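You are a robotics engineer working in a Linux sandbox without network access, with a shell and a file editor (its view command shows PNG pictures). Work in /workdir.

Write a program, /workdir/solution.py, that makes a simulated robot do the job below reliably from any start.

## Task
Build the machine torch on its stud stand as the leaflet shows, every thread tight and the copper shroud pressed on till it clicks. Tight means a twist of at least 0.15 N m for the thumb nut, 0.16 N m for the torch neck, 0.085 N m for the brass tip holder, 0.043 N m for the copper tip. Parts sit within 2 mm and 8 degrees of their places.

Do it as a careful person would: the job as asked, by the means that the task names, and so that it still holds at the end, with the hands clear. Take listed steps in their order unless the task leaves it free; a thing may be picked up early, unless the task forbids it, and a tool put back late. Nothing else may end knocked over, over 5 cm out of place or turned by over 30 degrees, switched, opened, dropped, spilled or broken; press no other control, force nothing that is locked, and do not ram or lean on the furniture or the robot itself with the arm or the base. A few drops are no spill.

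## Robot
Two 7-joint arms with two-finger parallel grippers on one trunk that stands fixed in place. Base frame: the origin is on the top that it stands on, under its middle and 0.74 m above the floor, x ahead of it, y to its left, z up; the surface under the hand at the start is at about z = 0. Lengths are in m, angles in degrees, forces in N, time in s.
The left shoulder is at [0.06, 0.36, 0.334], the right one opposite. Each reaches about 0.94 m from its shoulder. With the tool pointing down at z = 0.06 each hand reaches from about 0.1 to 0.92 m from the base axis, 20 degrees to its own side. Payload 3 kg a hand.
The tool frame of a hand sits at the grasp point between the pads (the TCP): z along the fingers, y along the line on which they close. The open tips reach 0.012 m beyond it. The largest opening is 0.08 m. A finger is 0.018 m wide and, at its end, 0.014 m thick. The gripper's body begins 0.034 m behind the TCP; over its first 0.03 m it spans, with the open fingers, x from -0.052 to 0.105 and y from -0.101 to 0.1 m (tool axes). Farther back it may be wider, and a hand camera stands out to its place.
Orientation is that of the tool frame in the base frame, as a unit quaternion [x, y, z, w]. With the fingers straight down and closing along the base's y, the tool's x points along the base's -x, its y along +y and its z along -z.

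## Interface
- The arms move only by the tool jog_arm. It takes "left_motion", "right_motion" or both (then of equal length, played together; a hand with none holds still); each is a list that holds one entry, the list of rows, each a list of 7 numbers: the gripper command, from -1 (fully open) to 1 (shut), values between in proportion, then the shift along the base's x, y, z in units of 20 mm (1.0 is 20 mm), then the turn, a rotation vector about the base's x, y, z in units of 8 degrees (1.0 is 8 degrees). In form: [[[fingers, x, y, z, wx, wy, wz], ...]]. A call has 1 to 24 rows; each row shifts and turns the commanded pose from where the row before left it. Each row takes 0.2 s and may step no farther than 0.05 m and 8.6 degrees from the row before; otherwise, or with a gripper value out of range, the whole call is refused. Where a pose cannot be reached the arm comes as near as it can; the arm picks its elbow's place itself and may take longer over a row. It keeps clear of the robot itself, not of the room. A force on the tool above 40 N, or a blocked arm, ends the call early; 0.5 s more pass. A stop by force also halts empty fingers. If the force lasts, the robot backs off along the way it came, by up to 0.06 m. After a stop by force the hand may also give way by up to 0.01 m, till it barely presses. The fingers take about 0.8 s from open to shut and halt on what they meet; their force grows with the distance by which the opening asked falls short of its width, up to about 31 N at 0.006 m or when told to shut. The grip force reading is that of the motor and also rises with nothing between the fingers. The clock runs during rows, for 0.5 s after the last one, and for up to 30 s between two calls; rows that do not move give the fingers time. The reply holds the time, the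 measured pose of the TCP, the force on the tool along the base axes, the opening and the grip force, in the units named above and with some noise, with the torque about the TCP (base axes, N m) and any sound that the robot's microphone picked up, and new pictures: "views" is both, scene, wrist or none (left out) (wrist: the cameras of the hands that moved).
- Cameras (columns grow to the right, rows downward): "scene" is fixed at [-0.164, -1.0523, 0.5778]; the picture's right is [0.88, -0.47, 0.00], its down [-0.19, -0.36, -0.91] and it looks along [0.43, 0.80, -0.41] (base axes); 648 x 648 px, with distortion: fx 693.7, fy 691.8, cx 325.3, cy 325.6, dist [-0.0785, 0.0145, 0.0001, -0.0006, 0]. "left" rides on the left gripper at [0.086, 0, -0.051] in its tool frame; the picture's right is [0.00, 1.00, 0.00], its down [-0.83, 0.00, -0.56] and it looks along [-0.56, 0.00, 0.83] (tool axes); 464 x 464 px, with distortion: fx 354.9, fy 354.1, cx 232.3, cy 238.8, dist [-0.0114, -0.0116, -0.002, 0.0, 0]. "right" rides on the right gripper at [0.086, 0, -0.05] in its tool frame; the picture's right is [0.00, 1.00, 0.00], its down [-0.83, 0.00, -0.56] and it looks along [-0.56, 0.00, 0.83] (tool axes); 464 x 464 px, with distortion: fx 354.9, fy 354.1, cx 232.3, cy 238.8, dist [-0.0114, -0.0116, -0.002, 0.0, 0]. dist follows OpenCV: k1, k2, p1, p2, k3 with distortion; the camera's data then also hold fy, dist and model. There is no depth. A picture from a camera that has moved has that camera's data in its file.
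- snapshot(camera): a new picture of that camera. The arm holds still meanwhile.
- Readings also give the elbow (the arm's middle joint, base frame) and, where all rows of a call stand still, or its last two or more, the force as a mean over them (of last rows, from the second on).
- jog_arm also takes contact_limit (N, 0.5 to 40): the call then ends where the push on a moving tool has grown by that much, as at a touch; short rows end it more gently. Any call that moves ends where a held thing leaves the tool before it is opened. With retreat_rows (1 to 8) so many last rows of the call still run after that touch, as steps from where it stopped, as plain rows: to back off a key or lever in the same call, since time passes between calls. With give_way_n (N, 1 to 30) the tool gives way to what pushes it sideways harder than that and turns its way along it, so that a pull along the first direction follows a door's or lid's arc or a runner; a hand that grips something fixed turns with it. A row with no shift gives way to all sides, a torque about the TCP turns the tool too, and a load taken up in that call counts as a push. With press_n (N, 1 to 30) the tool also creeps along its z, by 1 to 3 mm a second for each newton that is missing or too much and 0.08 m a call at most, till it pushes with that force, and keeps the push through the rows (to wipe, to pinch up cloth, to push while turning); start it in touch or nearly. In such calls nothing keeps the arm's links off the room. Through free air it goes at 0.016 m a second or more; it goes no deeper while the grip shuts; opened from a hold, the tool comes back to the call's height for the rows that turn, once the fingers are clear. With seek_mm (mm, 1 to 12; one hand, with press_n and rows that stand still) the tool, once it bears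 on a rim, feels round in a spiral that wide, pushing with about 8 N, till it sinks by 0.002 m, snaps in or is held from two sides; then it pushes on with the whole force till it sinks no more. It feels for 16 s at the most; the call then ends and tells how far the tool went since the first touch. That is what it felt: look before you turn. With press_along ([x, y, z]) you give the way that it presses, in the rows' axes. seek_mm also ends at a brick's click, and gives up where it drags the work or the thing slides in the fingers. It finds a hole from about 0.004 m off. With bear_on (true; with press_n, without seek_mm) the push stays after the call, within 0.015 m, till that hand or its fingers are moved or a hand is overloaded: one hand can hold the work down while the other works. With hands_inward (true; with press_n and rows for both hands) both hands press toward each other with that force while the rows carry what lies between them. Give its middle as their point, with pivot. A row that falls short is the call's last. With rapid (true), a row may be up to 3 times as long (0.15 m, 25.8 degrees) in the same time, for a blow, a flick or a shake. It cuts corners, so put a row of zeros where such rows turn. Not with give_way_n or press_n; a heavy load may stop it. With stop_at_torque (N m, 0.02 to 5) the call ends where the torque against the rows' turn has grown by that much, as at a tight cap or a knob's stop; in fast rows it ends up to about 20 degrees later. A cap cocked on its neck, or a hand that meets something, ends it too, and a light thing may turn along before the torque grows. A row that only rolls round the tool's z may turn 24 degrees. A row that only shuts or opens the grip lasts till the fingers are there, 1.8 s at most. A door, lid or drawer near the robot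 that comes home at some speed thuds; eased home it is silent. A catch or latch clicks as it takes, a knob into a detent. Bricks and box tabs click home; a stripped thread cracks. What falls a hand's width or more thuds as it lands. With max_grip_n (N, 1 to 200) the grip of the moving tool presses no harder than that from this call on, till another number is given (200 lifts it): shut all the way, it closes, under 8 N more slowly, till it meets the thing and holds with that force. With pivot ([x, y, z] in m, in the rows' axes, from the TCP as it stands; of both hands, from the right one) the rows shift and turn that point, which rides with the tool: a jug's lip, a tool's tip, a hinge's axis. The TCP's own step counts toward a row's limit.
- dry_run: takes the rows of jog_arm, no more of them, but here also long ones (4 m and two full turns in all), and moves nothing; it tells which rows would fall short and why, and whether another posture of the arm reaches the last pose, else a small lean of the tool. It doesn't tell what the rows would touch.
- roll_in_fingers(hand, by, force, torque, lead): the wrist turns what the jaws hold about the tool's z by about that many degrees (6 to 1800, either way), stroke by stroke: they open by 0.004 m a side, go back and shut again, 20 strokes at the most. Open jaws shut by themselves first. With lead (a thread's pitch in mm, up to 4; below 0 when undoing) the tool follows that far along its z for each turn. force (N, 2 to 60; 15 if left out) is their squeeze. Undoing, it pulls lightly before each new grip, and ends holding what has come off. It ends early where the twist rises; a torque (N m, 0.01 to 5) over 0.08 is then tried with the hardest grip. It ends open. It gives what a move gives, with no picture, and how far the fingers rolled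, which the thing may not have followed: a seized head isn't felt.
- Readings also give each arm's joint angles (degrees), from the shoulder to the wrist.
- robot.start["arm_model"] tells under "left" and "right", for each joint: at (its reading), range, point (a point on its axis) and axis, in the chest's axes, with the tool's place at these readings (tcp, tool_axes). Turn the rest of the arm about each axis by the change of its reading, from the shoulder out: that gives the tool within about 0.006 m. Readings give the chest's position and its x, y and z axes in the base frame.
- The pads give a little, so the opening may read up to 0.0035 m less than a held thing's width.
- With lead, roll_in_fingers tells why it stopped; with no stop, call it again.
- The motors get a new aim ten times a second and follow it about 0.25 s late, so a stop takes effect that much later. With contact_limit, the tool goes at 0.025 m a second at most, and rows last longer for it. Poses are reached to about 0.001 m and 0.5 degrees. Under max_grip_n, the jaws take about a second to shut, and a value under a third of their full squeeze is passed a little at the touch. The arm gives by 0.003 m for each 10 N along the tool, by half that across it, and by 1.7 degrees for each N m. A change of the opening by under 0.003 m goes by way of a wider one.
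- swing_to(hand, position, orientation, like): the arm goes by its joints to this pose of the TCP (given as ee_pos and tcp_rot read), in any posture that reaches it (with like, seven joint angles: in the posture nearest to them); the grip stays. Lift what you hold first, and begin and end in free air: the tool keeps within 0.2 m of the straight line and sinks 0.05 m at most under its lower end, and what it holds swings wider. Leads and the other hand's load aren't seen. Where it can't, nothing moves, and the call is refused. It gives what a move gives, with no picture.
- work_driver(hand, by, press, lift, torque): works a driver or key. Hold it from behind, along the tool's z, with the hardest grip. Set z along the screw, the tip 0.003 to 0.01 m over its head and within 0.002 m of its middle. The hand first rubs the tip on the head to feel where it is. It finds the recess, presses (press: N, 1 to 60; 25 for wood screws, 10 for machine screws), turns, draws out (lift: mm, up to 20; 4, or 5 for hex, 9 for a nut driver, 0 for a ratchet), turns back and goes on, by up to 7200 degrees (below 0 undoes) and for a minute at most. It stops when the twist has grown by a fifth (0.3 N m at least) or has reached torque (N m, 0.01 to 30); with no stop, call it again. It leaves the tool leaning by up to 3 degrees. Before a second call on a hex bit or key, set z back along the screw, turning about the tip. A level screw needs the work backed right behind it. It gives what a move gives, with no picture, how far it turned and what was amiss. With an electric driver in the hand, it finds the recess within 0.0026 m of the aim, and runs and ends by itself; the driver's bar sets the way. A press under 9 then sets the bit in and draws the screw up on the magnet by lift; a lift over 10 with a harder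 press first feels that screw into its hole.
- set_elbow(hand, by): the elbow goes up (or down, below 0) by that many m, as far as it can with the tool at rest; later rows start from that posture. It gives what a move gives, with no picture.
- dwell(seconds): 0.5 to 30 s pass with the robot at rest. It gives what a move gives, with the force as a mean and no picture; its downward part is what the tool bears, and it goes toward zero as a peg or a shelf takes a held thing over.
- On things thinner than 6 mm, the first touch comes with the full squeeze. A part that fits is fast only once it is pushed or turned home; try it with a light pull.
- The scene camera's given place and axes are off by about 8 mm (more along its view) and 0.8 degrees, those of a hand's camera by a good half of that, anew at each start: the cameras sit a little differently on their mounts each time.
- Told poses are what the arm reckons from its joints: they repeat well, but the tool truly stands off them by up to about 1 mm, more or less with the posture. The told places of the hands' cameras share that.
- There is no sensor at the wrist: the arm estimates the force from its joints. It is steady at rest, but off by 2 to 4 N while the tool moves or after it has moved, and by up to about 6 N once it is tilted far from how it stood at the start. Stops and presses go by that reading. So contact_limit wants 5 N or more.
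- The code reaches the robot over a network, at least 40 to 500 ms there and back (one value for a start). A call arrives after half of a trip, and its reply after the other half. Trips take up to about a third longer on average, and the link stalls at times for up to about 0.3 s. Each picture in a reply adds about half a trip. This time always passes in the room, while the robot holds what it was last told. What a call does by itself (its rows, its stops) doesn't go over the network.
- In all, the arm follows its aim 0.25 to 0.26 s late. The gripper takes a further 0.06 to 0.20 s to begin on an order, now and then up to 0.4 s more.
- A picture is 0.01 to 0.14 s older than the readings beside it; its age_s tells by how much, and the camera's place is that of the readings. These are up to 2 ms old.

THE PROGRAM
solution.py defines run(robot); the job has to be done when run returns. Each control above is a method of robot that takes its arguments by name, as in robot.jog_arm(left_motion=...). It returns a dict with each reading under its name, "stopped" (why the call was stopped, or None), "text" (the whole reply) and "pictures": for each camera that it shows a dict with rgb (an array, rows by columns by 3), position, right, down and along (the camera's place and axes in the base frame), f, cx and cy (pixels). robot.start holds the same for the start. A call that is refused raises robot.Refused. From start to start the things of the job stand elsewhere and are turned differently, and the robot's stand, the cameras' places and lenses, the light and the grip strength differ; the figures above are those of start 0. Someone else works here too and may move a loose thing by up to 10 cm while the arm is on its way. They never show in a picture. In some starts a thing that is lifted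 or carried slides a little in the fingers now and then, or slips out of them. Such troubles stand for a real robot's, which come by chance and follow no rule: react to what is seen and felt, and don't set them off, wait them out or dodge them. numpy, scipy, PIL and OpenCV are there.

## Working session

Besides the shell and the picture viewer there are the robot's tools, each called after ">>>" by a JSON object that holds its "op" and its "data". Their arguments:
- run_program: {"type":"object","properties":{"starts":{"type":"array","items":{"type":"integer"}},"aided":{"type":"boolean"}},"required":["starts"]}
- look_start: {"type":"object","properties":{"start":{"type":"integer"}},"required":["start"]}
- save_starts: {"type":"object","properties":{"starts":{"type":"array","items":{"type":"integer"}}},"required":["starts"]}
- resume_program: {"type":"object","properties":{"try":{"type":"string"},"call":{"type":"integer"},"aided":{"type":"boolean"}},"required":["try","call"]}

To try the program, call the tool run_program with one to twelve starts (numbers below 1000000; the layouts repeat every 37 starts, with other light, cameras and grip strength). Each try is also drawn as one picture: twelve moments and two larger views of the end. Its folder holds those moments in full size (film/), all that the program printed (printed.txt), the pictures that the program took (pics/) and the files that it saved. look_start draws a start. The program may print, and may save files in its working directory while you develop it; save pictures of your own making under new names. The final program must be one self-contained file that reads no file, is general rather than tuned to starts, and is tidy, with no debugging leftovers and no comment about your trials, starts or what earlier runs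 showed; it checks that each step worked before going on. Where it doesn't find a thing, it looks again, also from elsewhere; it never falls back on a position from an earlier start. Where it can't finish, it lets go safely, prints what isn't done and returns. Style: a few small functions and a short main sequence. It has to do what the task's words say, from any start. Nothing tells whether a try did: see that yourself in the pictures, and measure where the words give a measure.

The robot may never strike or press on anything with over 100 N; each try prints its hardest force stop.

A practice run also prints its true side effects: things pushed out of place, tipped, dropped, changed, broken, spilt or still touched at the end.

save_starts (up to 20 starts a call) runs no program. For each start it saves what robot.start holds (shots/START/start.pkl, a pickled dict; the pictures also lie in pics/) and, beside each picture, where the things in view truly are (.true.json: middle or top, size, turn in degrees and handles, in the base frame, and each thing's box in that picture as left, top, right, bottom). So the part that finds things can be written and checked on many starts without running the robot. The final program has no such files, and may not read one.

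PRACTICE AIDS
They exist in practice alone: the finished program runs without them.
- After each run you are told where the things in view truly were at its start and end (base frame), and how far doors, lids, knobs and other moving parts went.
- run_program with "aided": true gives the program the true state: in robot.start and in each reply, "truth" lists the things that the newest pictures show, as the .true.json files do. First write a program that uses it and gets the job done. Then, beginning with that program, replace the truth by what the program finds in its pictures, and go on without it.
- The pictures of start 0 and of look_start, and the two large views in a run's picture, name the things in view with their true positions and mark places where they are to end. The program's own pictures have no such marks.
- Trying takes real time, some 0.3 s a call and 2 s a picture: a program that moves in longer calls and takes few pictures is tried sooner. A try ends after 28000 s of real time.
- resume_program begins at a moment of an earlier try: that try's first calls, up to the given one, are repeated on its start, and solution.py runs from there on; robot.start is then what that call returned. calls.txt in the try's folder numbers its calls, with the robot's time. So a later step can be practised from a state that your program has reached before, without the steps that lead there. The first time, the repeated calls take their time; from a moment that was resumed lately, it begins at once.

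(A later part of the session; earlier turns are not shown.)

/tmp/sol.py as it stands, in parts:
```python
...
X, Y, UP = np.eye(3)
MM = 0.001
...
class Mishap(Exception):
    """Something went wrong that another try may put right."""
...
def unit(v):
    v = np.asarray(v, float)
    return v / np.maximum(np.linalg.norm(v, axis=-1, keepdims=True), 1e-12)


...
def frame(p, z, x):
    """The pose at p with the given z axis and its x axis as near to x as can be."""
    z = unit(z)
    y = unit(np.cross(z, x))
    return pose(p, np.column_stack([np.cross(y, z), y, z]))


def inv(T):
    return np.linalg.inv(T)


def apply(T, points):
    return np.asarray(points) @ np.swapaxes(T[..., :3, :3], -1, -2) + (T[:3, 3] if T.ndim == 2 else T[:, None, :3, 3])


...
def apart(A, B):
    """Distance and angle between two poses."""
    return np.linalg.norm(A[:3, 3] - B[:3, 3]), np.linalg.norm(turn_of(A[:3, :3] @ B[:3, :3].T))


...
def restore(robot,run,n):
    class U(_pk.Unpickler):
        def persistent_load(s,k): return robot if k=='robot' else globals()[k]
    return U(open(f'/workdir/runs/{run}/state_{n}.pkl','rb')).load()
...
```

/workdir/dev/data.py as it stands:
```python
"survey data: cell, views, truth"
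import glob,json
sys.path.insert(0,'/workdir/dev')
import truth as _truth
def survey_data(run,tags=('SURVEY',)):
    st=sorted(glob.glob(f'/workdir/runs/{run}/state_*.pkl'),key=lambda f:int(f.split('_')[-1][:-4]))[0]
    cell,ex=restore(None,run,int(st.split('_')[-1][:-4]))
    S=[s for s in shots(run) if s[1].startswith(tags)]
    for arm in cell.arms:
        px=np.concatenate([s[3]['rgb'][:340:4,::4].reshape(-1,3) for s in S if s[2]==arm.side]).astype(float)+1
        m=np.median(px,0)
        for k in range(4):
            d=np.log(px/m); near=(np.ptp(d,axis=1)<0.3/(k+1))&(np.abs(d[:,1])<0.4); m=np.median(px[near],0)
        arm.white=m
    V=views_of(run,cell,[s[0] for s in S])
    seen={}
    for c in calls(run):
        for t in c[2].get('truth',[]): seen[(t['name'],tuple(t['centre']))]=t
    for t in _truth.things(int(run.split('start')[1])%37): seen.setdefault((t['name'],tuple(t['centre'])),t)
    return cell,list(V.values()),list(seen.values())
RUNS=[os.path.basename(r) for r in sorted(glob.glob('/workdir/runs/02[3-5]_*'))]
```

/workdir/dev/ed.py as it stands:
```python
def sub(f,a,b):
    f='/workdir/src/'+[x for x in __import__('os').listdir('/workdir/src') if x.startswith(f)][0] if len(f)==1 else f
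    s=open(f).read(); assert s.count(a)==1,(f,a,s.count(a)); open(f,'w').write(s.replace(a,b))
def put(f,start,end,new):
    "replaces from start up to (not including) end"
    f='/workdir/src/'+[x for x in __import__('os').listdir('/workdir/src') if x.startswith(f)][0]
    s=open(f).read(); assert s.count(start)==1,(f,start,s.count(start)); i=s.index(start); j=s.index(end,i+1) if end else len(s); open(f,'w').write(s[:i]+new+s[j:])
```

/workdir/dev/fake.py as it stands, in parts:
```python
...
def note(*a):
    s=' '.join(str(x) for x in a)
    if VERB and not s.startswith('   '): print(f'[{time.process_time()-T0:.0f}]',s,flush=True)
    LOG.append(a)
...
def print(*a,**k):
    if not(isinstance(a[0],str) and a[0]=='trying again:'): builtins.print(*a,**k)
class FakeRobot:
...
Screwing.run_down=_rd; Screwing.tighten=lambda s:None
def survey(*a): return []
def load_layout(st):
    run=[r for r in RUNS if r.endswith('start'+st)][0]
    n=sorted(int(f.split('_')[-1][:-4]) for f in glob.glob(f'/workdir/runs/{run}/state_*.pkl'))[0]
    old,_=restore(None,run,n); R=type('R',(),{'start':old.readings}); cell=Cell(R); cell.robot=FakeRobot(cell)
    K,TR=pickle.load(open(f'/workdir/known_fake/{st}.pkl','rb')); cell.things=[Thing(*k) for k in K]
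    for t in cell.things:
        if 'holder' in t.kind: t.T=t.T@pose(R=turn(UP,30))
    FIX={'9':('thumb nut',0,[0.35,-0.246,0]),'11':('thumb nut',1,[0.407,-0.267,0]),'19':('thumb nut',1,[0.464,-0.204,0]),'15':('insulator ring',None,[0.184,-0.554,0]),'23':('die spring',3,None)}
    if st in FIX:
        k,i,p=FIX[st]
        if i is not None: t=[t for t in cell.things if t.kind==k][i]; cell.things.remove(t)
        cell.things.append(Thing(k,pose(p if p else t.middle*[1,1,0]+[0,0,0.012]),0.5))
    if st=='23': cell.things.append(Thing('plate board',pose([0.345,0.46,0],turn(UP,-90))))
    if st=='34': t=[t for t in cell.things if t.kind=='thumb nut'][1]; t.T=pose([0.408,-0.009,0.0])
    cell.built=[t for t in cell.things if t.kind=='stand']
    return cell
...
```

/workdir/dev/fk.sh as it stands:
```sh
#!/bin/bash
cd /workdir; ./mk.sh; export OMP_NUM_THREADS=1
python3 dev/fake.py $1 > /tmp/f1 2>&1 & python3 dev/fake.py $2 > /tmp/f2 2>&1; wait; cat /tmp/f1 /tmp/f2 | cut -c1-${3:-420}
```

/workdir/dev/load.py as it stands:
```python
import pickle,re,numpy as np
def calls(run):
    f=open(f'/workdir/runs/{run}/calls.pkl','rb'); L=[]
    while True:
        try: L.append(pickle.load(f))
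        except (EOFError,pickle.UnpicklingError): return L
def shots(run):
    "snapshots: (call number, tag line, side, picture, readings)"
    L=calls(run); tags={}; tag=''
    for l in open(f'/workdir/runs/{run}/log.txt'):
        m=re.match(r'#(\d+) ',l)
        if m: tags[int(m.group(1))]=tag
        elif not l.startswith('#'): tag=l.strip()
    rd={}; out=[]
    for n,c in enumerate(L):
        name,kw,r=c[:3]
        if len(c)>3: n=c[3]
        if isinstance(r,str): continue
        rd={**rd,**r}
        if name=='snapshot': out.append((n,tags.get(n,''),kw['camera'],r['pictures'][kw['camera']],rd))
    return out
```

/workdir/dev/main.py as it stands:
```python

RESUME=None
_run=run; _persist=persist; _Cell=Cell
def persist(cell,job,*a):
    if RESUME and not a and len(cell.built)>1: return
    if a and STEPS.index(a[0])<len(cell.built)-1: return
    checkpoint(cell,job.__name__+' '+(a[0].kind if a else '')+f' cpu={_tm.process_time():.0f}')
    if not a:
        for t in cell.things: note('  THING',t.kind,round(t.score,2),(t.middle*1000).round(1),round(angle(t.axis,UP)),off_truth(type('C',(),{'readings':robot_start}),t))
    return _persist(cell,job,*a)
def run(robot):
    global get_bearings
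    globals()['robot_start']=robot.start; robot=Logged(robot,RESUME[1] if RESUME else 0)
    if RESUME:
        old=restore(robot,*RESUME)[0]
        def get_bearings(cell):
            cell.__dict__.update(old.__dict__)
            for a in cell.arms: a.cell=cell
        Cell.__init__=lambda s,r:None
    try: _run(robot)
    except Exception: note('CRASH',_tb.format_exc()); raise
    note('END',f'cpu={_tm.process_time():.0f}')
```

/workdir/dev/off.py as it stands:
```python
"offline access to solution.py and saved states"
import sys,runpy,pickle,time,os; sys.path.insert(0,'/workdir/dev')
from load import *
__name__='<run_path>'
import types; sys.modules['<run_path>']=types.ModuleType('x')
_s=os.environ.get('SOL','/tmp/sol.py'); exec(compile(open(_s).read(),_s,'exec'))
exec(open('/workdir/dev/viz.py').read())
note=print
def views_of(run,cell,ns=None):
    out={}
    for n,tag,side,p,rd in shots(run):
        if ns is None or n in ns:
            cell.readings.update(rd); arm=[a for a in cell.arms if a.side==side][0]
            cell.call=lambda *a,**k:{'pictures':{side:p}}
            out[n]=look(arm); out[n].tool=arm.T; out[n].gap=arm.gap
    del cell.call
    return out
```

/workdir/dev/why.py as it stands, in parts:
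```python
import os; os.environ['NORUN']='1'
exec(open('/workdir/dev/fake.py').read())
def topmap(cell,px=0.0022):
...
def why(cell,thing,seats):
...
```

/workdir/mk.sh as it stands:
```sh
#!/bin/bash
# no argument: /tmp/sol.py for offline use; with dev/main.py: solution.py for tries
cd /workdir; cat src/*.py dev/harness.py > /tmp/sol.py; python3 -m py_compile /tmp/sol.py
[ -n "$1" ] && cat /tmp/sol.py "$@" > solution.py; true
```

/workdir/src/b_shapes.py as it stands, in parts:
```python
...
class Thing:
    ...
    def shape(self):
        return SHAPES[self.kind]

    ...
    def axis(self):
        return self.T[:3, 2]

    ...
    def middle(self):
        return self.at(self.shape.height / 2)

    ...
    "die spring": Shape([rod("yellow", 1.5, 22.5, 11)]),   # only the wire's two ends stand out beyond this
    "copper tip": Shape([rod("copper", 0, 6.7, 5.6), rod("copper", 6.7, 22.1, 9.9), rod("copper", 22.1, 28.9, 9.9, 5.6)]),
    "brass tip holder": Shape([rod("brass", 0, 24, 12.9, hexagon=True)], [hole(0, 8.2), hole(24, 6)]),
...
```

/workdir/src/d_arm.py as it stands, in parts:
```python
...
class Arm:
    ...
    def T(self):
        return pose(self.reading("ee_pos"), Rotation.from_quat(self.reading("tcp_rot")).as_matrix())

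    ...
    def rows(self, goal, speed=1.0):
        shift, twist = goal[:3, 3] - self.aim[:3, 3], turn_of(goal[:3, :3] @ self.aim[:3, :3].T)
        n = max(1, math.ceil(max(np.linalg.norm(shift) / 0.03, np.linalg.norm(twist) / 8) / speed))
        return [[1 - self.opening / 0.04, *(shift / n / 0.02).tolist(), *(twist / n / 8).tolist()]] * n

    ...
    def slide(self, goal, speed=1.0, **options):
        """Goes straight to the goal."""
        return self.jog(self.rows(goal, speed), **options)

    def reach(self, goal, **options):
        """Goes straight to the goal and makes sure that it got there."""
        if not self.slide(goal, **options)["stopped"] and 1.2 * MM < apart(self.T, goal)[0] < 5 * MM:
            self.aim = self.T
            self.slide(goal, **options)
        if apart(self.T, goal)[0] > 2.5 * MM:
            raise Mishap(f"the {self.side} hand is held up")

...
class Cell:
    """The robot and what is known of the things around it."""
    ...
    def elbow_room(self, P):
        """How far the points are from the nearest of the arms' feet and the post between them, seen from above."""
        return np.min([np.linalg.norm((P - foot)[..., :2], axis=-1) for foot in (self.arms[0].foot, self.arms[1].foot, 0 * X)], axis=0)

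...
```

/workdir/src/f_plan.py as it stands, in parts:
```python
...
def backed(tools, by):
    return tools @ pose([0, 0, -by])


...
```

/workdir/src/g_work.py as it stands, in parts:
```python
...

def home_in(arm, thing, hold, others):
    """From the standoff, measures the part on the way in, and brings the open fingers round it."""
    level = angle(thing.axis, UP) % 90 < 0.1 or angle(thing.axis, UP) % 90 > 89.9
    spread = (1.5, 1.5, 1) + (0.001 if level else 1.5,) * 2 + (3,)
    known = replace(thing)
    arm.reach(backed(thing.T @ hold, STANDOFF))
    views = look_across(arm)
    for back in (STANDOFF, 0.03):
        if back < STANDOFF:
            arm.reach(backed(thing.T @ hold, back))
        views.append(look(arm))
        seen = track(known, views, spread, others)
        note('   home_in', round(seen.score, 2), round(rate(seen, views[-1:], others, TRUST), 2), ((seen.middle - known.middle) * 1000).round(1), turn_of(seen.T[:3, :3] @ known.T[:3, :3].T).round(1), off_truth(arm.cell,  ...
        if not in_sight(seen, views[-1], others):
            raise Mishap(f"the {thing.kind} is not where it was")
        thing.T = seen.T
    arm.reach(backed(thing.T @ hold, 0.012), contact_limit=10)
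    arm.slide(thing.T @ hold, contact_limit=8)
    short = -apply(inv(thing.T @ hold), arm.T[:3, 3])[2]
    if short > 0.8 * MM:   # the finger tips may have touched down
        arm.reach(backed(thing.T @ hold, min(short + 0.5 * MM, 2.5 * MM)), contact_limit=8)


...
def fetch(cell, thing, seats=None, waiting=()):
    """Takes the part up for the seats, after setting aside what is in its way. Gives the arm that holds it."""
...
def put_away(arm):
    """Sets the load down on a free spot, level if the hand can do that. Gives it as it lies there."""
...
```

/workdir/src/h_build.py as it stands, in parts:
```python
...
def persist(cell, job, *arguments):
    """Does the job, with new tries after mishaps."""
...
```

```bash
cd /workdir; cat > /tmp/t.py <<'E'
import sys,glob; sys.path.insert(0,'/workdir/dev')
from load import *
R=[]
for d in sorted(glob.glob('/workdir/runs/030_*')):
    run=d.split('/')[-1]; L=[c for c in calls(run) if not isinstance(c[2],str)]
    for a,b,c in zip(L,L[1:],L[2:]):
        if a[0]==b[0]=='jog_arm' and a[1].get('contact_limit')==10 and b[1].get('contact_limit')==8:
            side='left' if 'left_motion' in b[1] else 'right'; rows=np.array(b[1][side+'_motion'][0]); s=rows[:,1:4].sum(0)*0.02; u=s/np.linalg.norm(s)
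            dp=np.array(b[2][side+'_ee_pos'])-a[2][side+'_ee_pos']; dF=np.array(b[2][side+'_wrist_force'])-a[2][side+'_wrist_force']
            R.append((run,b[3],(s-dp)@u*1000,-dF@u,-np.array(b[2][side+'_wrist_force'])@u,c[0]=='jog_arm' and c[1].get('contact_limit')==8,bool(b[2]['stopped'])))
A=np.array([r[2:5] for r in R]); print(len(A)); print(np.percentile(A,[5,25,50,75,90,95],axis=0).round(2))
for r in sorted(R,key=lambda r:-r[2])[:32]: print(r[0],r[1],np.round(r[2:5],1),r[5],r[6])
E
python3 /tmp/t.py
```

```text
239
[[-0.6  -1.36 -1.52]
 [-0.29 -0.6  -0.21]
 [ 0.01  0.    0.58]
 [ 0.3   0.68  1.1 ]
 [ 0.5   1.31  1.89]
 [ 0.71  1.91  2.4 ]]
030_start93 347 [11.5  0.4  1.5] False True
030_start109 679 [10.1 -1.7 -0.4] False True
030_start87 824 [ 7.4 -0.9  2.4] False False
030_start87 851 [ 4.7 -2.2  0.8] True False
030_start101 648 [ 3.9  0.2 -1. ] False True
030_start87 795 [ 2.6 -0.1  2.3] True False
030_start105 890 [2.3 5.8 4.7] True False
030_start93 437 [1.8 3.1 3.1] True False
030_start87 115 [ 1.7 -1.3  0.2] False True
030_start109 255 [ 1.2 -0.6 -0.7] False False
030_start100 158 [ 0.9 -1.3  0.8] False False
030_start93 259 [0.8 0.2 0.8] False False
030_start100 773 [ 0.7 -1.1  0.5] False False
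030_start87 669 [0.7 0.6 1.2] False False
030_start87 494 [ 0.7 -0.8  2.2] False False
030_start105 1192 [ 0.7 -0.3 -2.7] False False
030_start94 638 [ 0.6 -0.7 -2.7] False False
030_start105 617 [ 0.6 -1.  -2.2] False False
030_start105 977 [ 0.6 -0.6 -1.4] False False
030_start84 559 [ 0.6 -0.5  0.7] False False
030_start94 1060 [ 0.6 -0.4  0.8] False False
030_start84 1069 [ 0.6 -1.   1. ] False False
030_start85 471 [0.5 0.  0.4] False False
030_start84 468 [0.5 0.8 0.8] False False
030_start93 803 [ 0.5 -1.5 -0.6] False False
030_start85 964 [ 0.5 -1.  -1. ] False False
030_start105 409 [0.5 0.6 0.1] False False
030_start85 1162 [ 0.5  0.5 -0.2] False False
030_start93 306 [0.5 0.5 0.9] False False
030_start94 952 [ 0.5 -0.3 -0. ] False False
030_start75 482 [0.5 2.5 2.5] False True
030_start105 779 [ 0.4 -0.7 -2.1] False False
```

```bash
cd /workdir; cat > /tmp/e.py <<'E'
exec(open('/workdir/dev/ed.py').read())
sub('g','''    arm.reach(backed(thing.T @ hold, 0.012), contact_limit=10)
    arm.slide(thing.T @ hold, contact_limit=8)
    short = -apply(inv(thing.T @ hold), arm.T[:3, 3])[2]
    if short > 0.8 * MM:   # the finger tips may have touched down
        arm.reach(backed(thing.T @ hold, min(short + 0.5 * MM, 2.5 * MM)), contact_limit=8)
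''','''    close_in(arm, thing.T @ hold)
''')
sub('g','''def home_in(''','''def close_in(arm, tool):
    """Takes the open fingers the last bit of their way, and eases off if their tips touch down a little early."""
    arm.reach(backed(tool, 0.012), contact_limit=10)
    arm.slide(tool, contact_limit=8)
    short = (tool - arm.T)[:3, 3] @ tool[:3, 2]
    if apart(arm.T, tool)[0] > 3.5 * MM:
        raise Mishap(f"the {arm.side} hand is held up")
    if short > 1.5 * MM:
        arm.slide(backed(tool, short + 0.3 * MM))


def home_in(''')
sub('/workdir/dev/fake.py','def survey(*a): return []','''def survey(*a): return []
_stroke=stroke
def stroke(arm,thing,tool,shift):
    _stroke(arm,thing,tool,shift); mode=os.environ.get('TOPPLE')
    if mode and thing.shape.height>1.5*thing.shape.width and abs(thing.axis[2])>0.9:
        w=unit(shift*[1,1,0]); ax=w if mode=='r' else np.cross(UP,w)
        m=thing.middle*[1,1,0]+w*0.008+UP*thing.shape.width/2
        thing.T=frame(m-ax*thing.shape.height/2,ax,UP); note('RAKE','toppled',thing.middle.round(3),round(float(arm.cell.elbow_room(thing.middle)),3))''')
E
python3 /tmp/e.py && ./mk.sh; cat > /tmp/t.py <<'E'
import sys; sys.argv=['x']
exec(open('/workdir/dev/why.py').read())
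VERB=1; T0=time.process_time()
for run,n,kind in (('030_start84',268,'copper tip'),('030_start101',560,'die spring')):
    old=restore(None,run,n)[0]; R=type('R',(),{'start':old.readings}); cell=Cell(R); cell.robot=FakeRobot(cell)
    cell.things,cell.built=old.things,old.built
    t=min([t for t in cell.loose if t.kind==kind],key=lambda t:cell.elbow_room(t.middle))
    def job(cell): put_away(fetch(cell,t))
    persist(cell,job); print('done',t.middle)
E
OMP_NUM_THREADS=1 python3 /tmp/t.py
```

```text
[1] ASIDE copper tip [ 0.206 -0.412  0.004]
[10] PICK torch neck right 3.5 20.0 [ 1.4  0.  69.2] 20
[11] RAKE copper tip right [-10.   1.   0. 158.  -4.  74. -26.] [ 42. -50.   0.] 35 52
[12] ASIDE copper tip [ 0.245 -0.458  0.004]
[13] PICK copper tip right 8.0 -40.0 [-10.6   0.   23.8] 46
[15] PICK copper tip right 0.7 -50.0 [-3.1  0.  20.3] 10
done [ 0.245  -0.4579  0.0042]
[16] ASIDE die spring [0.139 0.23  0.006]
[21] PICK torch neck right 3.5 30.0 [ 2.   0.  61.9] 30
[22] RAKE die spring right [ 79.  25.   1. 126. -25.  14. -43.] [ -0. -65.   0.] 35 17
[23] PICK die spring right 1.2 90.0 [ 9.   0.  16.5] 0
done [0.1391 0.1699 0.0055]
```

```bash
cd /workdir; TOPPLE=t timeout 560 dev/fk.sh 1,10,25,11,21 27,0,4,13,34 600
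```

```text
Traceback (most recent call last):
  File "/workdir/dev/fake.py", line 75, in <module>
    for step in STEPS: persist(cell,mount,step)
                       ~~~~~~~^^^^^^^^^^^^^^^^^
  File "/tmp/sol.py", line 2291, in persist
    return job(cell, *arguments)
  File "/tmp/sol.py", line 2265, in mount
    views = [] if cell.in_work else [look(set_in(cell, step))]
                                          ~~~~~~^^^^^^^^^^^^
  File "/tmp/sol.py", line 2254, in set_in
    arm, seat = put(fetch(cell, find(cell, step.kind), place.seats), place)
                    ~~~~~^^^^^^^^^^^^^^^^^^^^^^^^^^^^^^^^^^^^^^^^^^
  File "/tmp/sol.py", line 2026, in fetch
    return pick(cell, thing, plan)
  File "/tmp/sol.py", line 1841, in pick
    lift(arm)
    ~~~~^^^^^
  File "/tmp/sol.py", line 1819, in lift
    arm.load.T = inv(arm.T) @ right_way_round(arm.carried[0], [view], cell.around(arm.carried[0]), doubt=1.3).T
                              ~~~~~~~~~~~~~~~^^^^^^^^^^^^^^^^^^^^^^^^^^^^^^^^^^^^^^^^^^^^^^^^^^^^^^^^^^^^^^^^
  File "/tmp/sol.py", line 729, in right_way_round
    note('   ends', [round(sum(support(option, view) for view in views), 2) for option in (thing, reverse)])
                           ~~~^^^^^^^^^^^^^^^^^^^^^^^^^^^^^^^^^^^^^^^^^
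  File "/tmp/sol.py", line 729, in <genexpr>
    note('   ends', [round(sum(support(option, view) for view in views), 2) for option in (thing, reverse)])
                               ~~~~~~~^^^^^^^^^^^^^^
  File "/tmp/sol.py", line 720, in support
    P, xy, normals = view.outline(seen, others)[:3]
    ^^^^^^^^^^^^^^
ValueError: not enough values to unpack (expected 3, got 1)
1 CRASH 55s calls 383 swings 192 ASIDE-spring ASIDE-spring neck:3.8/p20/t20 RAKE die spring right [65. 46.  1. 87. 63. 65. 57.] [17. 47.  0.] 35 55 RAKE toppled [0.196 0.435 0.006] 0.155 ASIDE-spring spring:8.4/p120/t30 spring:1.1/p-90/t0 plate:10.8/p10/t10 spring:5.0/p170/t10 spring:6.7/p170/t10 spring:8.7/p90/t0 HO
Traceback (most recent call last):
  File "/workdir/dev/fake.py", line 75, in <module>
    for step in STEPS: persist(cell,mount,step)
                       ~~~~~~~^^^^^^^^^^^^^^^^^
  File "/tmp/sol.py", line 2291, in persist
    return job(cell, *arguments)
  File "/tmp/sol.py", line 2265, in mount
    views = [] if cell.in_work else [look(set_in(cell, step))]
                                          ~~~~~~^^^^^^^^^^^^
  File "/tmp/sol.py", line 2254, in set_in
    arm, seat = put(fetch(cell, find(cell, step.kind), place.seats), place)
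                    ~~~~~^^^^^^^^^^^^^^^^^^^^^^^^^^^^^^^^^^^^^^^^^^
  File "/tmp/sol.py", line 2026, in fetch
    return pick(cell, thing, plan)
  File "/tmp/sol.py", line 1841, in pick
    lift(arm)
    ~~~~^^^^^
  File "/tmp/sol.py", line 1819, in lift
    arm.load.T = inv(arm.T) @ right_way_round(arm.carried[0], [view], cell.around(arm.carried[0]), doubt=1.3).T
                              ~~~~~~~~~~~~~~~^^^^^^^^^^^^^^^^^^^^^^^^^^^^^^^^^^^^^^^^^^^^^^^^^^^^^^^^^^^^^^^^
  File "/tmp/sol.py", line 729, in right_way_round
    note('   ends', [round(sum(support(option, view) for view in views), 2) for option in (thing, reverse)])
                           ~~~^^^^^^^^^^^^^^^^^^^^^^^^^^^^^^^^^^^^^^^^^
  File "/tmp/sol.py", line 729, in <genexpr>
    note('   ends', [round(sum(support(option, view) for view in views), 2) for option in (thing, reverse)])
                               ~~~~~~~^^^^^^^^^^^^^^
  File "/tmp/sol.py", line 720, in support
    P, xy, normals = view.outline(seen, others)[:3]
    ^^^^^^^^^^^^^^
ValueError: not enough values to unpack (expected 3, got 1)
10 CRASH 77s calls 436 swings 228 ASIDE-tip ASIDE-tip neck:12.5/p-100/t10 HO the hand finds no way behind the copper tip ASIDE-tip ASIDE-tip neck:6.1/p30/t30 RAKE copper tip left [64. 39.  1. 94. 66. 62. 92.] [ 43. -74.   0.] 35 56 RAKE toppled [ 0.223 -0.436  0.005] 0.18 tip:11.2/p80/t10 ASIDE-diffuser diffuser:2.9/p-170/t10 housing:3.5/p-10/t10
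Traceback (most recent call last):
  File "/workdir/dev/fake.py", line 74, in <module>
    persist(cell,clear_the_stand)
    ~~~~~~~^^^^^^^^^^^^^^^^^^^^^^
  File "/tmp/sol.py", line 2291, in persist
    return job(cell, *arguments)
  File "/tmp/sol.py", line 2316, in clear_the_stand
    put_away(fetch(cell, thing))
             ~~~~~^^^^^^^^^^^^^
  File "/tmp/sol.py", line 2026, in fetch
    return pick(cell, thing, plan)
  File "/tmp/sol.py", line 1841, in pick
    lift(arm)
    ~~~~^^^^^
  File "/tmp/sol.py", line 1819, in lift
    arm.load.T = inv(arm.T) @ right_way_round(arm.carried[0], [view], cell.around(arm.carried[0]), doubt=1.3).T
                              ~~~~~~~~~~~~~~~^^^^^^^^^^^^^^^^^^^^^^^^^^^^^^^^^^^^^^^^^^^^^^^^^^^^^^^^^^^^^^^^
  File "/tmp/sol.py", line 729, in right_way_round
    note('   ends', [round(sum(support(option, view) for view in views), 2) for option in (thing, reverse)])
                           ~~~^^^^^^^^^^^^^^^^^^^^^^^^^^^^^^^^^^^^^^^^^
  File "/tmp/sol.py", line 729, in <genexpr>
    note('   ends', [round(sum(support(option, view) for view in views), 2) for option in (thing, reverse)])
                               ~~~~~~~^^^^^^^^^^^^^^
  File "/tmp/sol.py", line 720, in support
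    P, xy, normals = view.outline(seen, others)[:3]
    ^^^^^^^^^^^^^^
ValueError: not enough values to unpack (expected 3, got 1)
25 CRASH 28s calls 53 swings 25 ASIDE-nut ASIDE-nut neck:3.0/p20/t20 RAKE thumb nut left [ 59.  -0.  -1. 156.  47.  59.  19.] [ 42. -50.   0.] 25 45 nut:2.4/p-20/t15
Traceback (most recent call last):
  File "/workdir/dev/fake.py", line 75, in <module>
    for step in STEPS: persist(cell,mount,step)
                       ~~~~~~~^^^^^^^^^^^^^^^^^
  File "/tmp/sol.py", line 2291, in persist
    return job(cell, *arguments)
  File "/tmp/sol.py", line 2265, in mount
    views = [] if cell.in_work else [look(set_in(cell, step))]
                                          ~~~~~~^^^^^^^^^^^^
  File "/tmp/sol.py", line 2254, in set_in
    arm, seat = put(fetch(cell, find(cell, step.kind), place.seats), place)
                    ~~~~~^^^^^^^^^^^^^^^^^^^^^^^^^^^^^^^^^^^^^^^^^^
  File "/tmp/sol.py", line 2026, in fetch
    return pick(cell, thing, plan)
  File "/tmp/sol.py", line 1841, in pick
    lift(arm)
    ~~~~^^^^^
  File "/tmp/sol.py", line 1819, in lift
    arm.load.T = inv(arm.T) @ right_way_round(arm.carried[0], [view], cell.around(arm.carried[0]), doubt=1.3).T
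                              ~~~~~~~~~~~~~~~^^^^^^^^^^^^^^^^^^^^^^^^^^^^^^^^^^^^^^^^^^^^^^^^^^^^^^^^^^^^^^^^
  File "/tmp/sol.py", line 729, in right_way_round
    note('   ends', [round(sum(support(option, view) for view in views), 2) for option in (thing, reverse)])
                           ~~~^^^^^^^^^^^^^^^^^^^^^^^^^^^^^^^^^^^^^^^^^
  File "/tmp/sol.py", line 729, in <genexpr>
    note('   ends', [round(sum(support(option, view) for view in views), 2) for option in (thing, reverse)])
                               ~~~~~~~^^^^^^^^^^^^^^
  File "/tmp/sol.py", line 720, in support
    P, xy, normals = view.outline(seen, others)[:3]
    ^^^^^^^^^^^^^^
ValueError: not enough values to unpack (expected 3, got 1)
11 CRASH 64s calls 312 swings 129 ASIDE-holder holder:4.6/p-10/t10 ASIDE-tip ASIDE-tip RAKE shove copper tip left [-60.   0.   0.] [-0.   -0.98 -0.21] tip:3.3/p-90/t0 ASIDE-housing spring:3.9/p-170/t10 nut:3.5/p10/t10
Traceback (most recent call last):
  File "/workdir/dev/fake.py", line 75, in <module>
    for step in STEPS: persist(cell,mount,step)
                       ~~~~~~~^^^^^^^^^^^^^^^^^
  File "/tmp/sol.py", line 2291, in persist
    return job(cell, *arguments)
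  File "/tmp/sol.py", line 2265, in mount
    views = [] if cell.in_work else [look(set_in(cell, step))]
                                          ~~~~~~^^^^^^^^^^^^
  File "/tmp/sol.py", line 2254, in set_in
    arm, seat = put(fetch(cell, find(cell, step.kind), place.seats), place)
                    ~~~~~^^^^^^^^^^^^^^^^^^^^^^^^^^^^^^^^^^^^^^^^^^
  File "/tmp/sol.py", line 2026, in fetch
    return pick(cell, thing, plan)
  File "/tmp/sol.py", line 1841, in pick
    lift(arm)
    ~~~~^^^^^
  File "/tmp/sol.py", line 1819, in lift
    arm.load.T = inv(arm.T) @ right_way_round(arm.carried[0], [view], cell.around(arm.carried[0]), doubt=1.3).T
                              ~~~~~~~~~~~~~~~^^^^^^^^^^^^^^^^^^^^^^^^^^^^^^^^^^^^^^^^^^^^^^^^^^^^^^^^^^^^^^^^
  File "/tmp/sol.py", line 729, in right_way_round
    note('   ends', [round(sum(support(option, view) for view in views), 2) for option in (thing, reverse)])
                           ~~~^^^^^^^^^^^^^^^^^^^^^^^^^^^^^^^^^^^^^^^^^
  File "/tmp/sol.py", line 729, in <genexpr>
    note('   ends', [round(sum(support(option, view) for view in views), 2) for option in (thing, reverse)])
                               ~~~~~~~^^^^^^^^^^^^^^
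  File "/tmp/sol.py", line 720, in support
    P, xy, normals = view.outline(seen, others)[:3]
    ^^^^^^^^^^^^^^
ValueError: not enough values to unpack (expected 3, got 1)
21 CRASH 41s calls 254 swings 119 spring:7.4/p-140/t40 spring:6.4/p-10/t14 spring:4.2/p-10/t17
Traceback (most recent call last):
  File "/workdir/dev/fake.py", line 75, in <module>
    for step in STEPS: persist(cell,mount,step)
                       ~~~~~~~^^^^^^^^^^^^^^^^^
  File "/tmp/sol.py", line 2291, in persist
    return job(cell, *arguments)
  File "/tmp/sol.py", line 2265, in mount
    views = [] if cell.in_work else [look(set_in(cell, step))]
                                          ~~~~~~^^^^^^^^^^^^
  File "/tmp/sol.py", line 2254, in set_in
    arm, seat = put(fetch(cell, find(cell, step.kind), place.seats), place)
                    ~~~~~^^^^^^^^^^^^^^^^^^^^^^^^^^^^^^^^^^^^^^^^^^
  File "/tmp/sol.py", line 2026, in fetch
    return pick(cell, thing, plan)
  File "/tmp/sol.py", line 1841, in pick
    lift(arm)
    ~~~~^^^^^
  File "/tmp/sol.py", line 1819, in lift
    arm.load.T = inv(arm.T) @ right_way_round(arm.carried[0], [view], cell.around(arm.carried[0]), doubt=1.3).T
                              ~~~~~~~~~~~~~~~^^^^^^^^^^^^^^^^^^^^^^^^^^^^^^^^^^^^^^^^^^^^^^^^^^^^^^^^^^^^^^^^
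  File "/tmp/sol.py", line 729, in right_way_round
    note('   ends', [round(sum(support(option, view) for view in views), 2) for option in (thing, reverse)])
                           ~~~^^^^^^^^^^^^^^^^^^^^^^^^^^^^^^^^^^^^^^^^^
  File "/tmp/sol.py", line 729, in <genexpr>
    note('   ends', [round(sum(support(option, view) for view in views), 2) for option in (thing, reverse)])
                               ~~~~~~~^^^^^^^^^^^^^^
  File "/tmp/sol.py", line 720, in support
    P, xy, normals = view.outline(seen, others)[:3]
    ^^^^^^^^^^^^^^
ValueError: not enough values to unpack (expected 3, got 1)
27 CRASH 82s calls 480 swings 233 ASIDE-plate ASIDE-plate plate:3.0/p20/t8 ASIDE-spring ASIDE-spring neck:4.9/p20/t20 RAKE die spring left [ 40.  -2.   0. 161.  -4.  76.  -2.] [ -0. -65.   0.] 35 55 RAKE toppled [0.149 0.21  0.006] 0.175 ASIDE-spring neck:2.9/p20/t20 RAKE die spring right [ 80.  21.   1. 130. -10.  18. -57.] [ 13. -22.   0.] 25 12 spring:4.6/p100/t10 ASIDE-diffuser diffuser:0.6/p180/t0 housing:3.6/p-10/t14 spring:8.1/p-30/t30 spring:1.7/p180/t0 spring:9.2/p100/t10 HO
Traceback (most recent call last):
  File "/workdir/dev/fake.py", line 74, in <module>
    persist(cell,clear_the_stand)
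    ~~~~~~~^^^^^^^^^^^^^^^^^^^^^^
  File "/tmp/sol.py", line 2291, in persist
    return job(cell, *arguments)
  File "/tmp/sol.py", line 2316, in clear_the_stand
    put_away(fetch(cell, thing))
             ~~~~~^^^^^^^^^^^^^
  File "/tmp/sol.py", line 2026, in fetch
    return pick(cell, thing, plan)
  File "/tmp/sol.py", line 1841, in pick
    lift(arm)
    ~~~~^^^^^
  File "/tmp/sol.py", line 1819, in lift
    arm.load.T = inv(arm.T) @ right_way_round(arm.carried[0], [view], cell.around(arm.carried[0]), doubt=1.3).T
                              ~~~~~~~~~~~~~~~^^^^^^^^^^^^^^^^^^^^^^^^^^^^^^^^^^^^^^^^^^^^^^^^^^^^^^^^^^^^^^^^
  File "/tmp/sol.py", line 729, in right_way_round
    note('   ends', [round(sum(support(option, view) for view in views), 2) for option in (thing, reverse)])
                           ~~~^^^^^^^^^^^^^^^^^^^^^^^^^^^^^^^^^^^^^^^^^
  File "/tmp/sol.py", line 729, in <genexpr>
    note('   ends', [round(sum(support(option, view) for view in views), 2) for option in (thing, reverse)])
                               ~~~~~~~^^^^^^^^^^^^^^
  File "/tmp/sol.py", line 720, in support
    P, xy, normals = view.outline(seen, others)[:3]
    ^^^^^^^^^^^^^^
ValueError: not enough values to unpack (expected 3, got 1)
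0 CRASH 35s calls 64 swings 36 ASIDE-nut ASIDE-nut neck:5.2/p20/t20 RAKE thumb nut left [65. 71.  1. 42. 49. 93. 55.] [27. 59.  0.] 35 55 nut:5.9/p-20/t16
Traceback (most recent call last):
  File "/workdir/dev/fake.py", line 74, in <module>
    persist(cell,clear_the_stand)
    ~~~~~~~^^^^^^^^^^^^^^^^^^^^^^
  File "/tmp/sol.py", line 2291, in persist
    return job(cell, *arguments)
  File "/tmp/sol.py", line 2316, in clear_the_stand
    put_away(fetch(cell, thing))
             ~~~~~^^^^^^^^^^^^^
  File "/tmp/sol.py", line 2026, in fetch
    return pick(cell, thing, plan)
  File "/tmp/sol.py", line 1841, in pick
    lift(arm)
    ~~~~^^^^^
  File "/tmp/sol.py", line 1819, in lift
    arm.load.T = inv(arm.T) @ right_way_round(arm.carried[0], [view], cell.around(arm.carried[0]), doubt=1.3).T
                              ~~~~~~~~~~~~~~~^^^^^^^^^^^^^^^^^^^^^^^^^^^^^^^^^^^^^^^^^^^^^^^^^^^^^^^^^^^^^^^^
  File "/tmp/sol.py", line 729, in right_way_round
    note('   ends', [round(sum(support(option, view) for view in views), 2) for option in (thing, reverse)])
                           ~~~^^^^^^^^^^^^^^^^^^^^^^^^^^^^^^^^^^^^^^^^^
  File "/tmp/sol.py", line 729, in <genexpr>
    note('   ends', [round(sum(support(option, view) for view in views), 2) for option in (thing, reverse)])
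                               ~~~~~~~^^^^^^^^^^^^^^
  File "/tmp/sol.py", line 720, in support
    P, xy, normals = view.outline(seen, others)[:3]
    ^^^^^^^^^^^^^^
ValueError: not enough values to unpack (expected 3, got 1)
4 CRASH 23s calls 65 swings 37 ASIDE-nut ASIDE-nut neck:3.3/p20/t20 RAKE thumb nut right [  2. -11.   0. 168.  -6.  68.  -9.] [11. 64.  0.] 25 45 nut:4.6/p-20/t14
Traceback (most recent call last):
  File "/workdir/dev/fake.py", line 75, in <module>
    for step in STEPS: persist(cell,mount,step)
                       ~~~~~~~^^^^^^^^^^^^^^^^^
  File "/tmp/sol.py", line 2291, in persist
    return job(cell, *arguments)
  File "/tmp/sol.py", line 2265, in mount
    views = [] if cell.in_work else [look(set_in(cell, step))]
                                          ~~~~~~^^^^^^^^^^^^
  File "/tmp/sol.py", line 2254, in set_in
    arm, seat = put(fetch(cell, find(cell, step.kind), place.seats), place)
                    ~~~~~^^^^^^^^^^^^^^^^^^^^^^^^^^^^^^^^^^^^^^^^^^
  File "/tmp/sol.py", line 2026, in fetch
    return pick(cell, thing, plan)
  File "/tmp/sol.py", line 1841, in pick
    lift(arm)
    ~~~~^^^^^
  File "/tmp/sol.py", line 1819, in lift
    arm.load.T = inv(arm.T) @ right_way_round(arm.carried[0], [view], cell.around(arm.carried[0]), doubt=1.3).T
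                              ~~~~~~~~~~~~~~~^^^^^^^^^^^^^^^^^^^^^^^^^^^^^^^^^^^^^^^^^^^^^^^^^^^^^^^^^^^^^^^^
  File "/tmp/sol.py", line 729, in right_way_round
    note('   ends', [round(sum(support(option, view) for view in views), 2) for option in (thing, reverse)])
                           ~~~^^^^^^^^^^^^^^^^^^^^^^^^^^^^^^^^^^^^^^^^^
  File "/tmp/sol.py", line 729, in <genexpr>
    note('   ends', [round(sum(support(option, view) for view in views), 2) for option in (thing, reverse)])
                               ~~~~~~~^^^^^^^^^^^^^^
  File "/tmp/sol.py", line 720, in support
    P, xy, normals = view.outline(seen, others)[:3]
    ^^^^^^^^^^^^^^
ValueError: not enough values to unpack (expected 3, got 1)
13 CRASH 65s calls 272 swings 110 ASIDE-tip ASIDE-tip tip:2.9/p-80/t10 tip:1.2/p-90/t0
Traceback (most recent call last):
  File "/workdir/dev/fake.py", line 75, in <module>
    for step in STEPS: persist(cell,mount,step)
                       ~~~~~~~^^^^^^^^^^^^^^^^^
  File "/tmp/sol.py", line 2291, in persist
    return job(cell, *arguments)
  File "/tmp/sol.py", line 2265, in mount
    views = [] if cell.in_work else [look(set_in(cell, step))]
                                          ~~~~~~^^^^^^^^^^^^
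  File "/tmp/sol.py", line 2254, in set_in
    arm, seat = put(fetch(cell, find(cell, step.kind), place.seats), place)
                    ~~~~~^^^^^^^^^^^^^^^^^^^^^^^^^^^^^^^^^^^^^^^^^^
  File "/tmp/sol.py", line 2026, in fetch
    return pick(cell, thing, plan)
  File "/tmp/sol.py", line 1841, in pick
    lift(arm)
    ~~~~^^^^^
  File "/tmp/sol.py", line 1819, in lift
    arm.load.T = inv(arm.T) @ right_way_round(arm.carried[0], [view], cell.around(arm.carried[0]), doubt=1.3).T
                              ~~~~~~~~~~~~~~~^^^^^^^^^^^^^^^^^^^^^^^^^^^^^^^^^^^^^^^^^^^^^^^^^^^^^^^^^^^^^^^^
  File "/tmp/sol.py", line 729, in right_way_round
    note('   ends', [round(sum(support(option, view) for view in views), 2) for option in (thing, reverse)])
                           ~~~^^^^^^^^^^^^^^^^^^^^^^^^^^^^^^^^^^^^^^^^^
  File "/tmp/sol.py", line 729, in <genexpr>
    note('   ends', [round(sum(support(option, view) for view in views), 2) for option in (thing, reverse)])
                               ~~~~~~~^^^^^^^^^^^^^^
  File "/tmp/sol.py", line 720, in support
    P, xy, normals = view.outline(seen, others)[:3]
    ^^^^^^^^^^^^^^
ValueError: not enough values to unpack (expected 3, got 1)
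34 CRASH 47s calls 283 swings 134 ASIDE-holder spring:3.7/p170/t10 spring:1.8/p180/t7
```

```bash
cd /workdir; sed -i 's/^def survey(\*a): return \[\]/def survey(*a): return []\ndef right_way_round(t,*a,**k): return t/' dev/fake.py; OMP_NUM_THREADS=1 timeout 300 python3 dev/fake.py 21 2>&1 | tail -3 | cut -c1-400; ./mk.sh dev/main.py; python3 -m pyflakes solution.py 2>&1 | head
```

```text
21 ok 88s calls 631 swings 308 spring:7.4/p-140/t40 spring:6.4/p-10/t14 spring:4.2/p-10/t17 ASIDE-shroud shroud:1.3/p-10/t10 nut:9.8/p90/t0 ring:4.5/p170/t10
python3.13: No module named pyflakes
```

```bash
cd /workdir && ls && tail -30 dev/main.py
```

```text
dev
known
known_fake
known_new
known_old
mk.sh
pics
runs
shots
solution.py
src
src_old1
src_old2
src_old3
src_old4
src_old5
src_old6
start0

RESUME=None
_run=run; _persist=persist; _Cell=Cell
def persist(cell,job,*a):
    if RESUME and not a and len(cell.built)>1: return
    if a and STEPS.index(a[0])<len(cell.built)-1: return
    checkpoint(cell,job.__name__+' '+(a[0].kind if a else '')+f' cpu={_tm.process_time():.0f}')
    if not a:
        for t in cell.things: note('  THING',t.kind,round(t.score,2),(t.middle*1000).round(1),round(angle(t.axis,UP)),off_truth(type('C',(),{'readings':robot_start}),t))
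    return _persist(cell,job,*a)
def run(robot):
    global get_bearings
    globals()['robot_start']=robot.start; robot=Logged(robot,RESUME[1] if RESUME else 0)
    if RESUME:
        old=restore(robot,*RESUME)[0]
        def get_bearings(cell):
            cell.__dict__.update(old.__dict__)
            for a in cell.arms: a.cell=cell
        Cell.__init__=lambda s,r:None
    try: _run(robot)
    except Exception: note('CRASH',_tb.format_exc()); raise
    note('END',f'cpu={_tm.process_time():.0f}')
```

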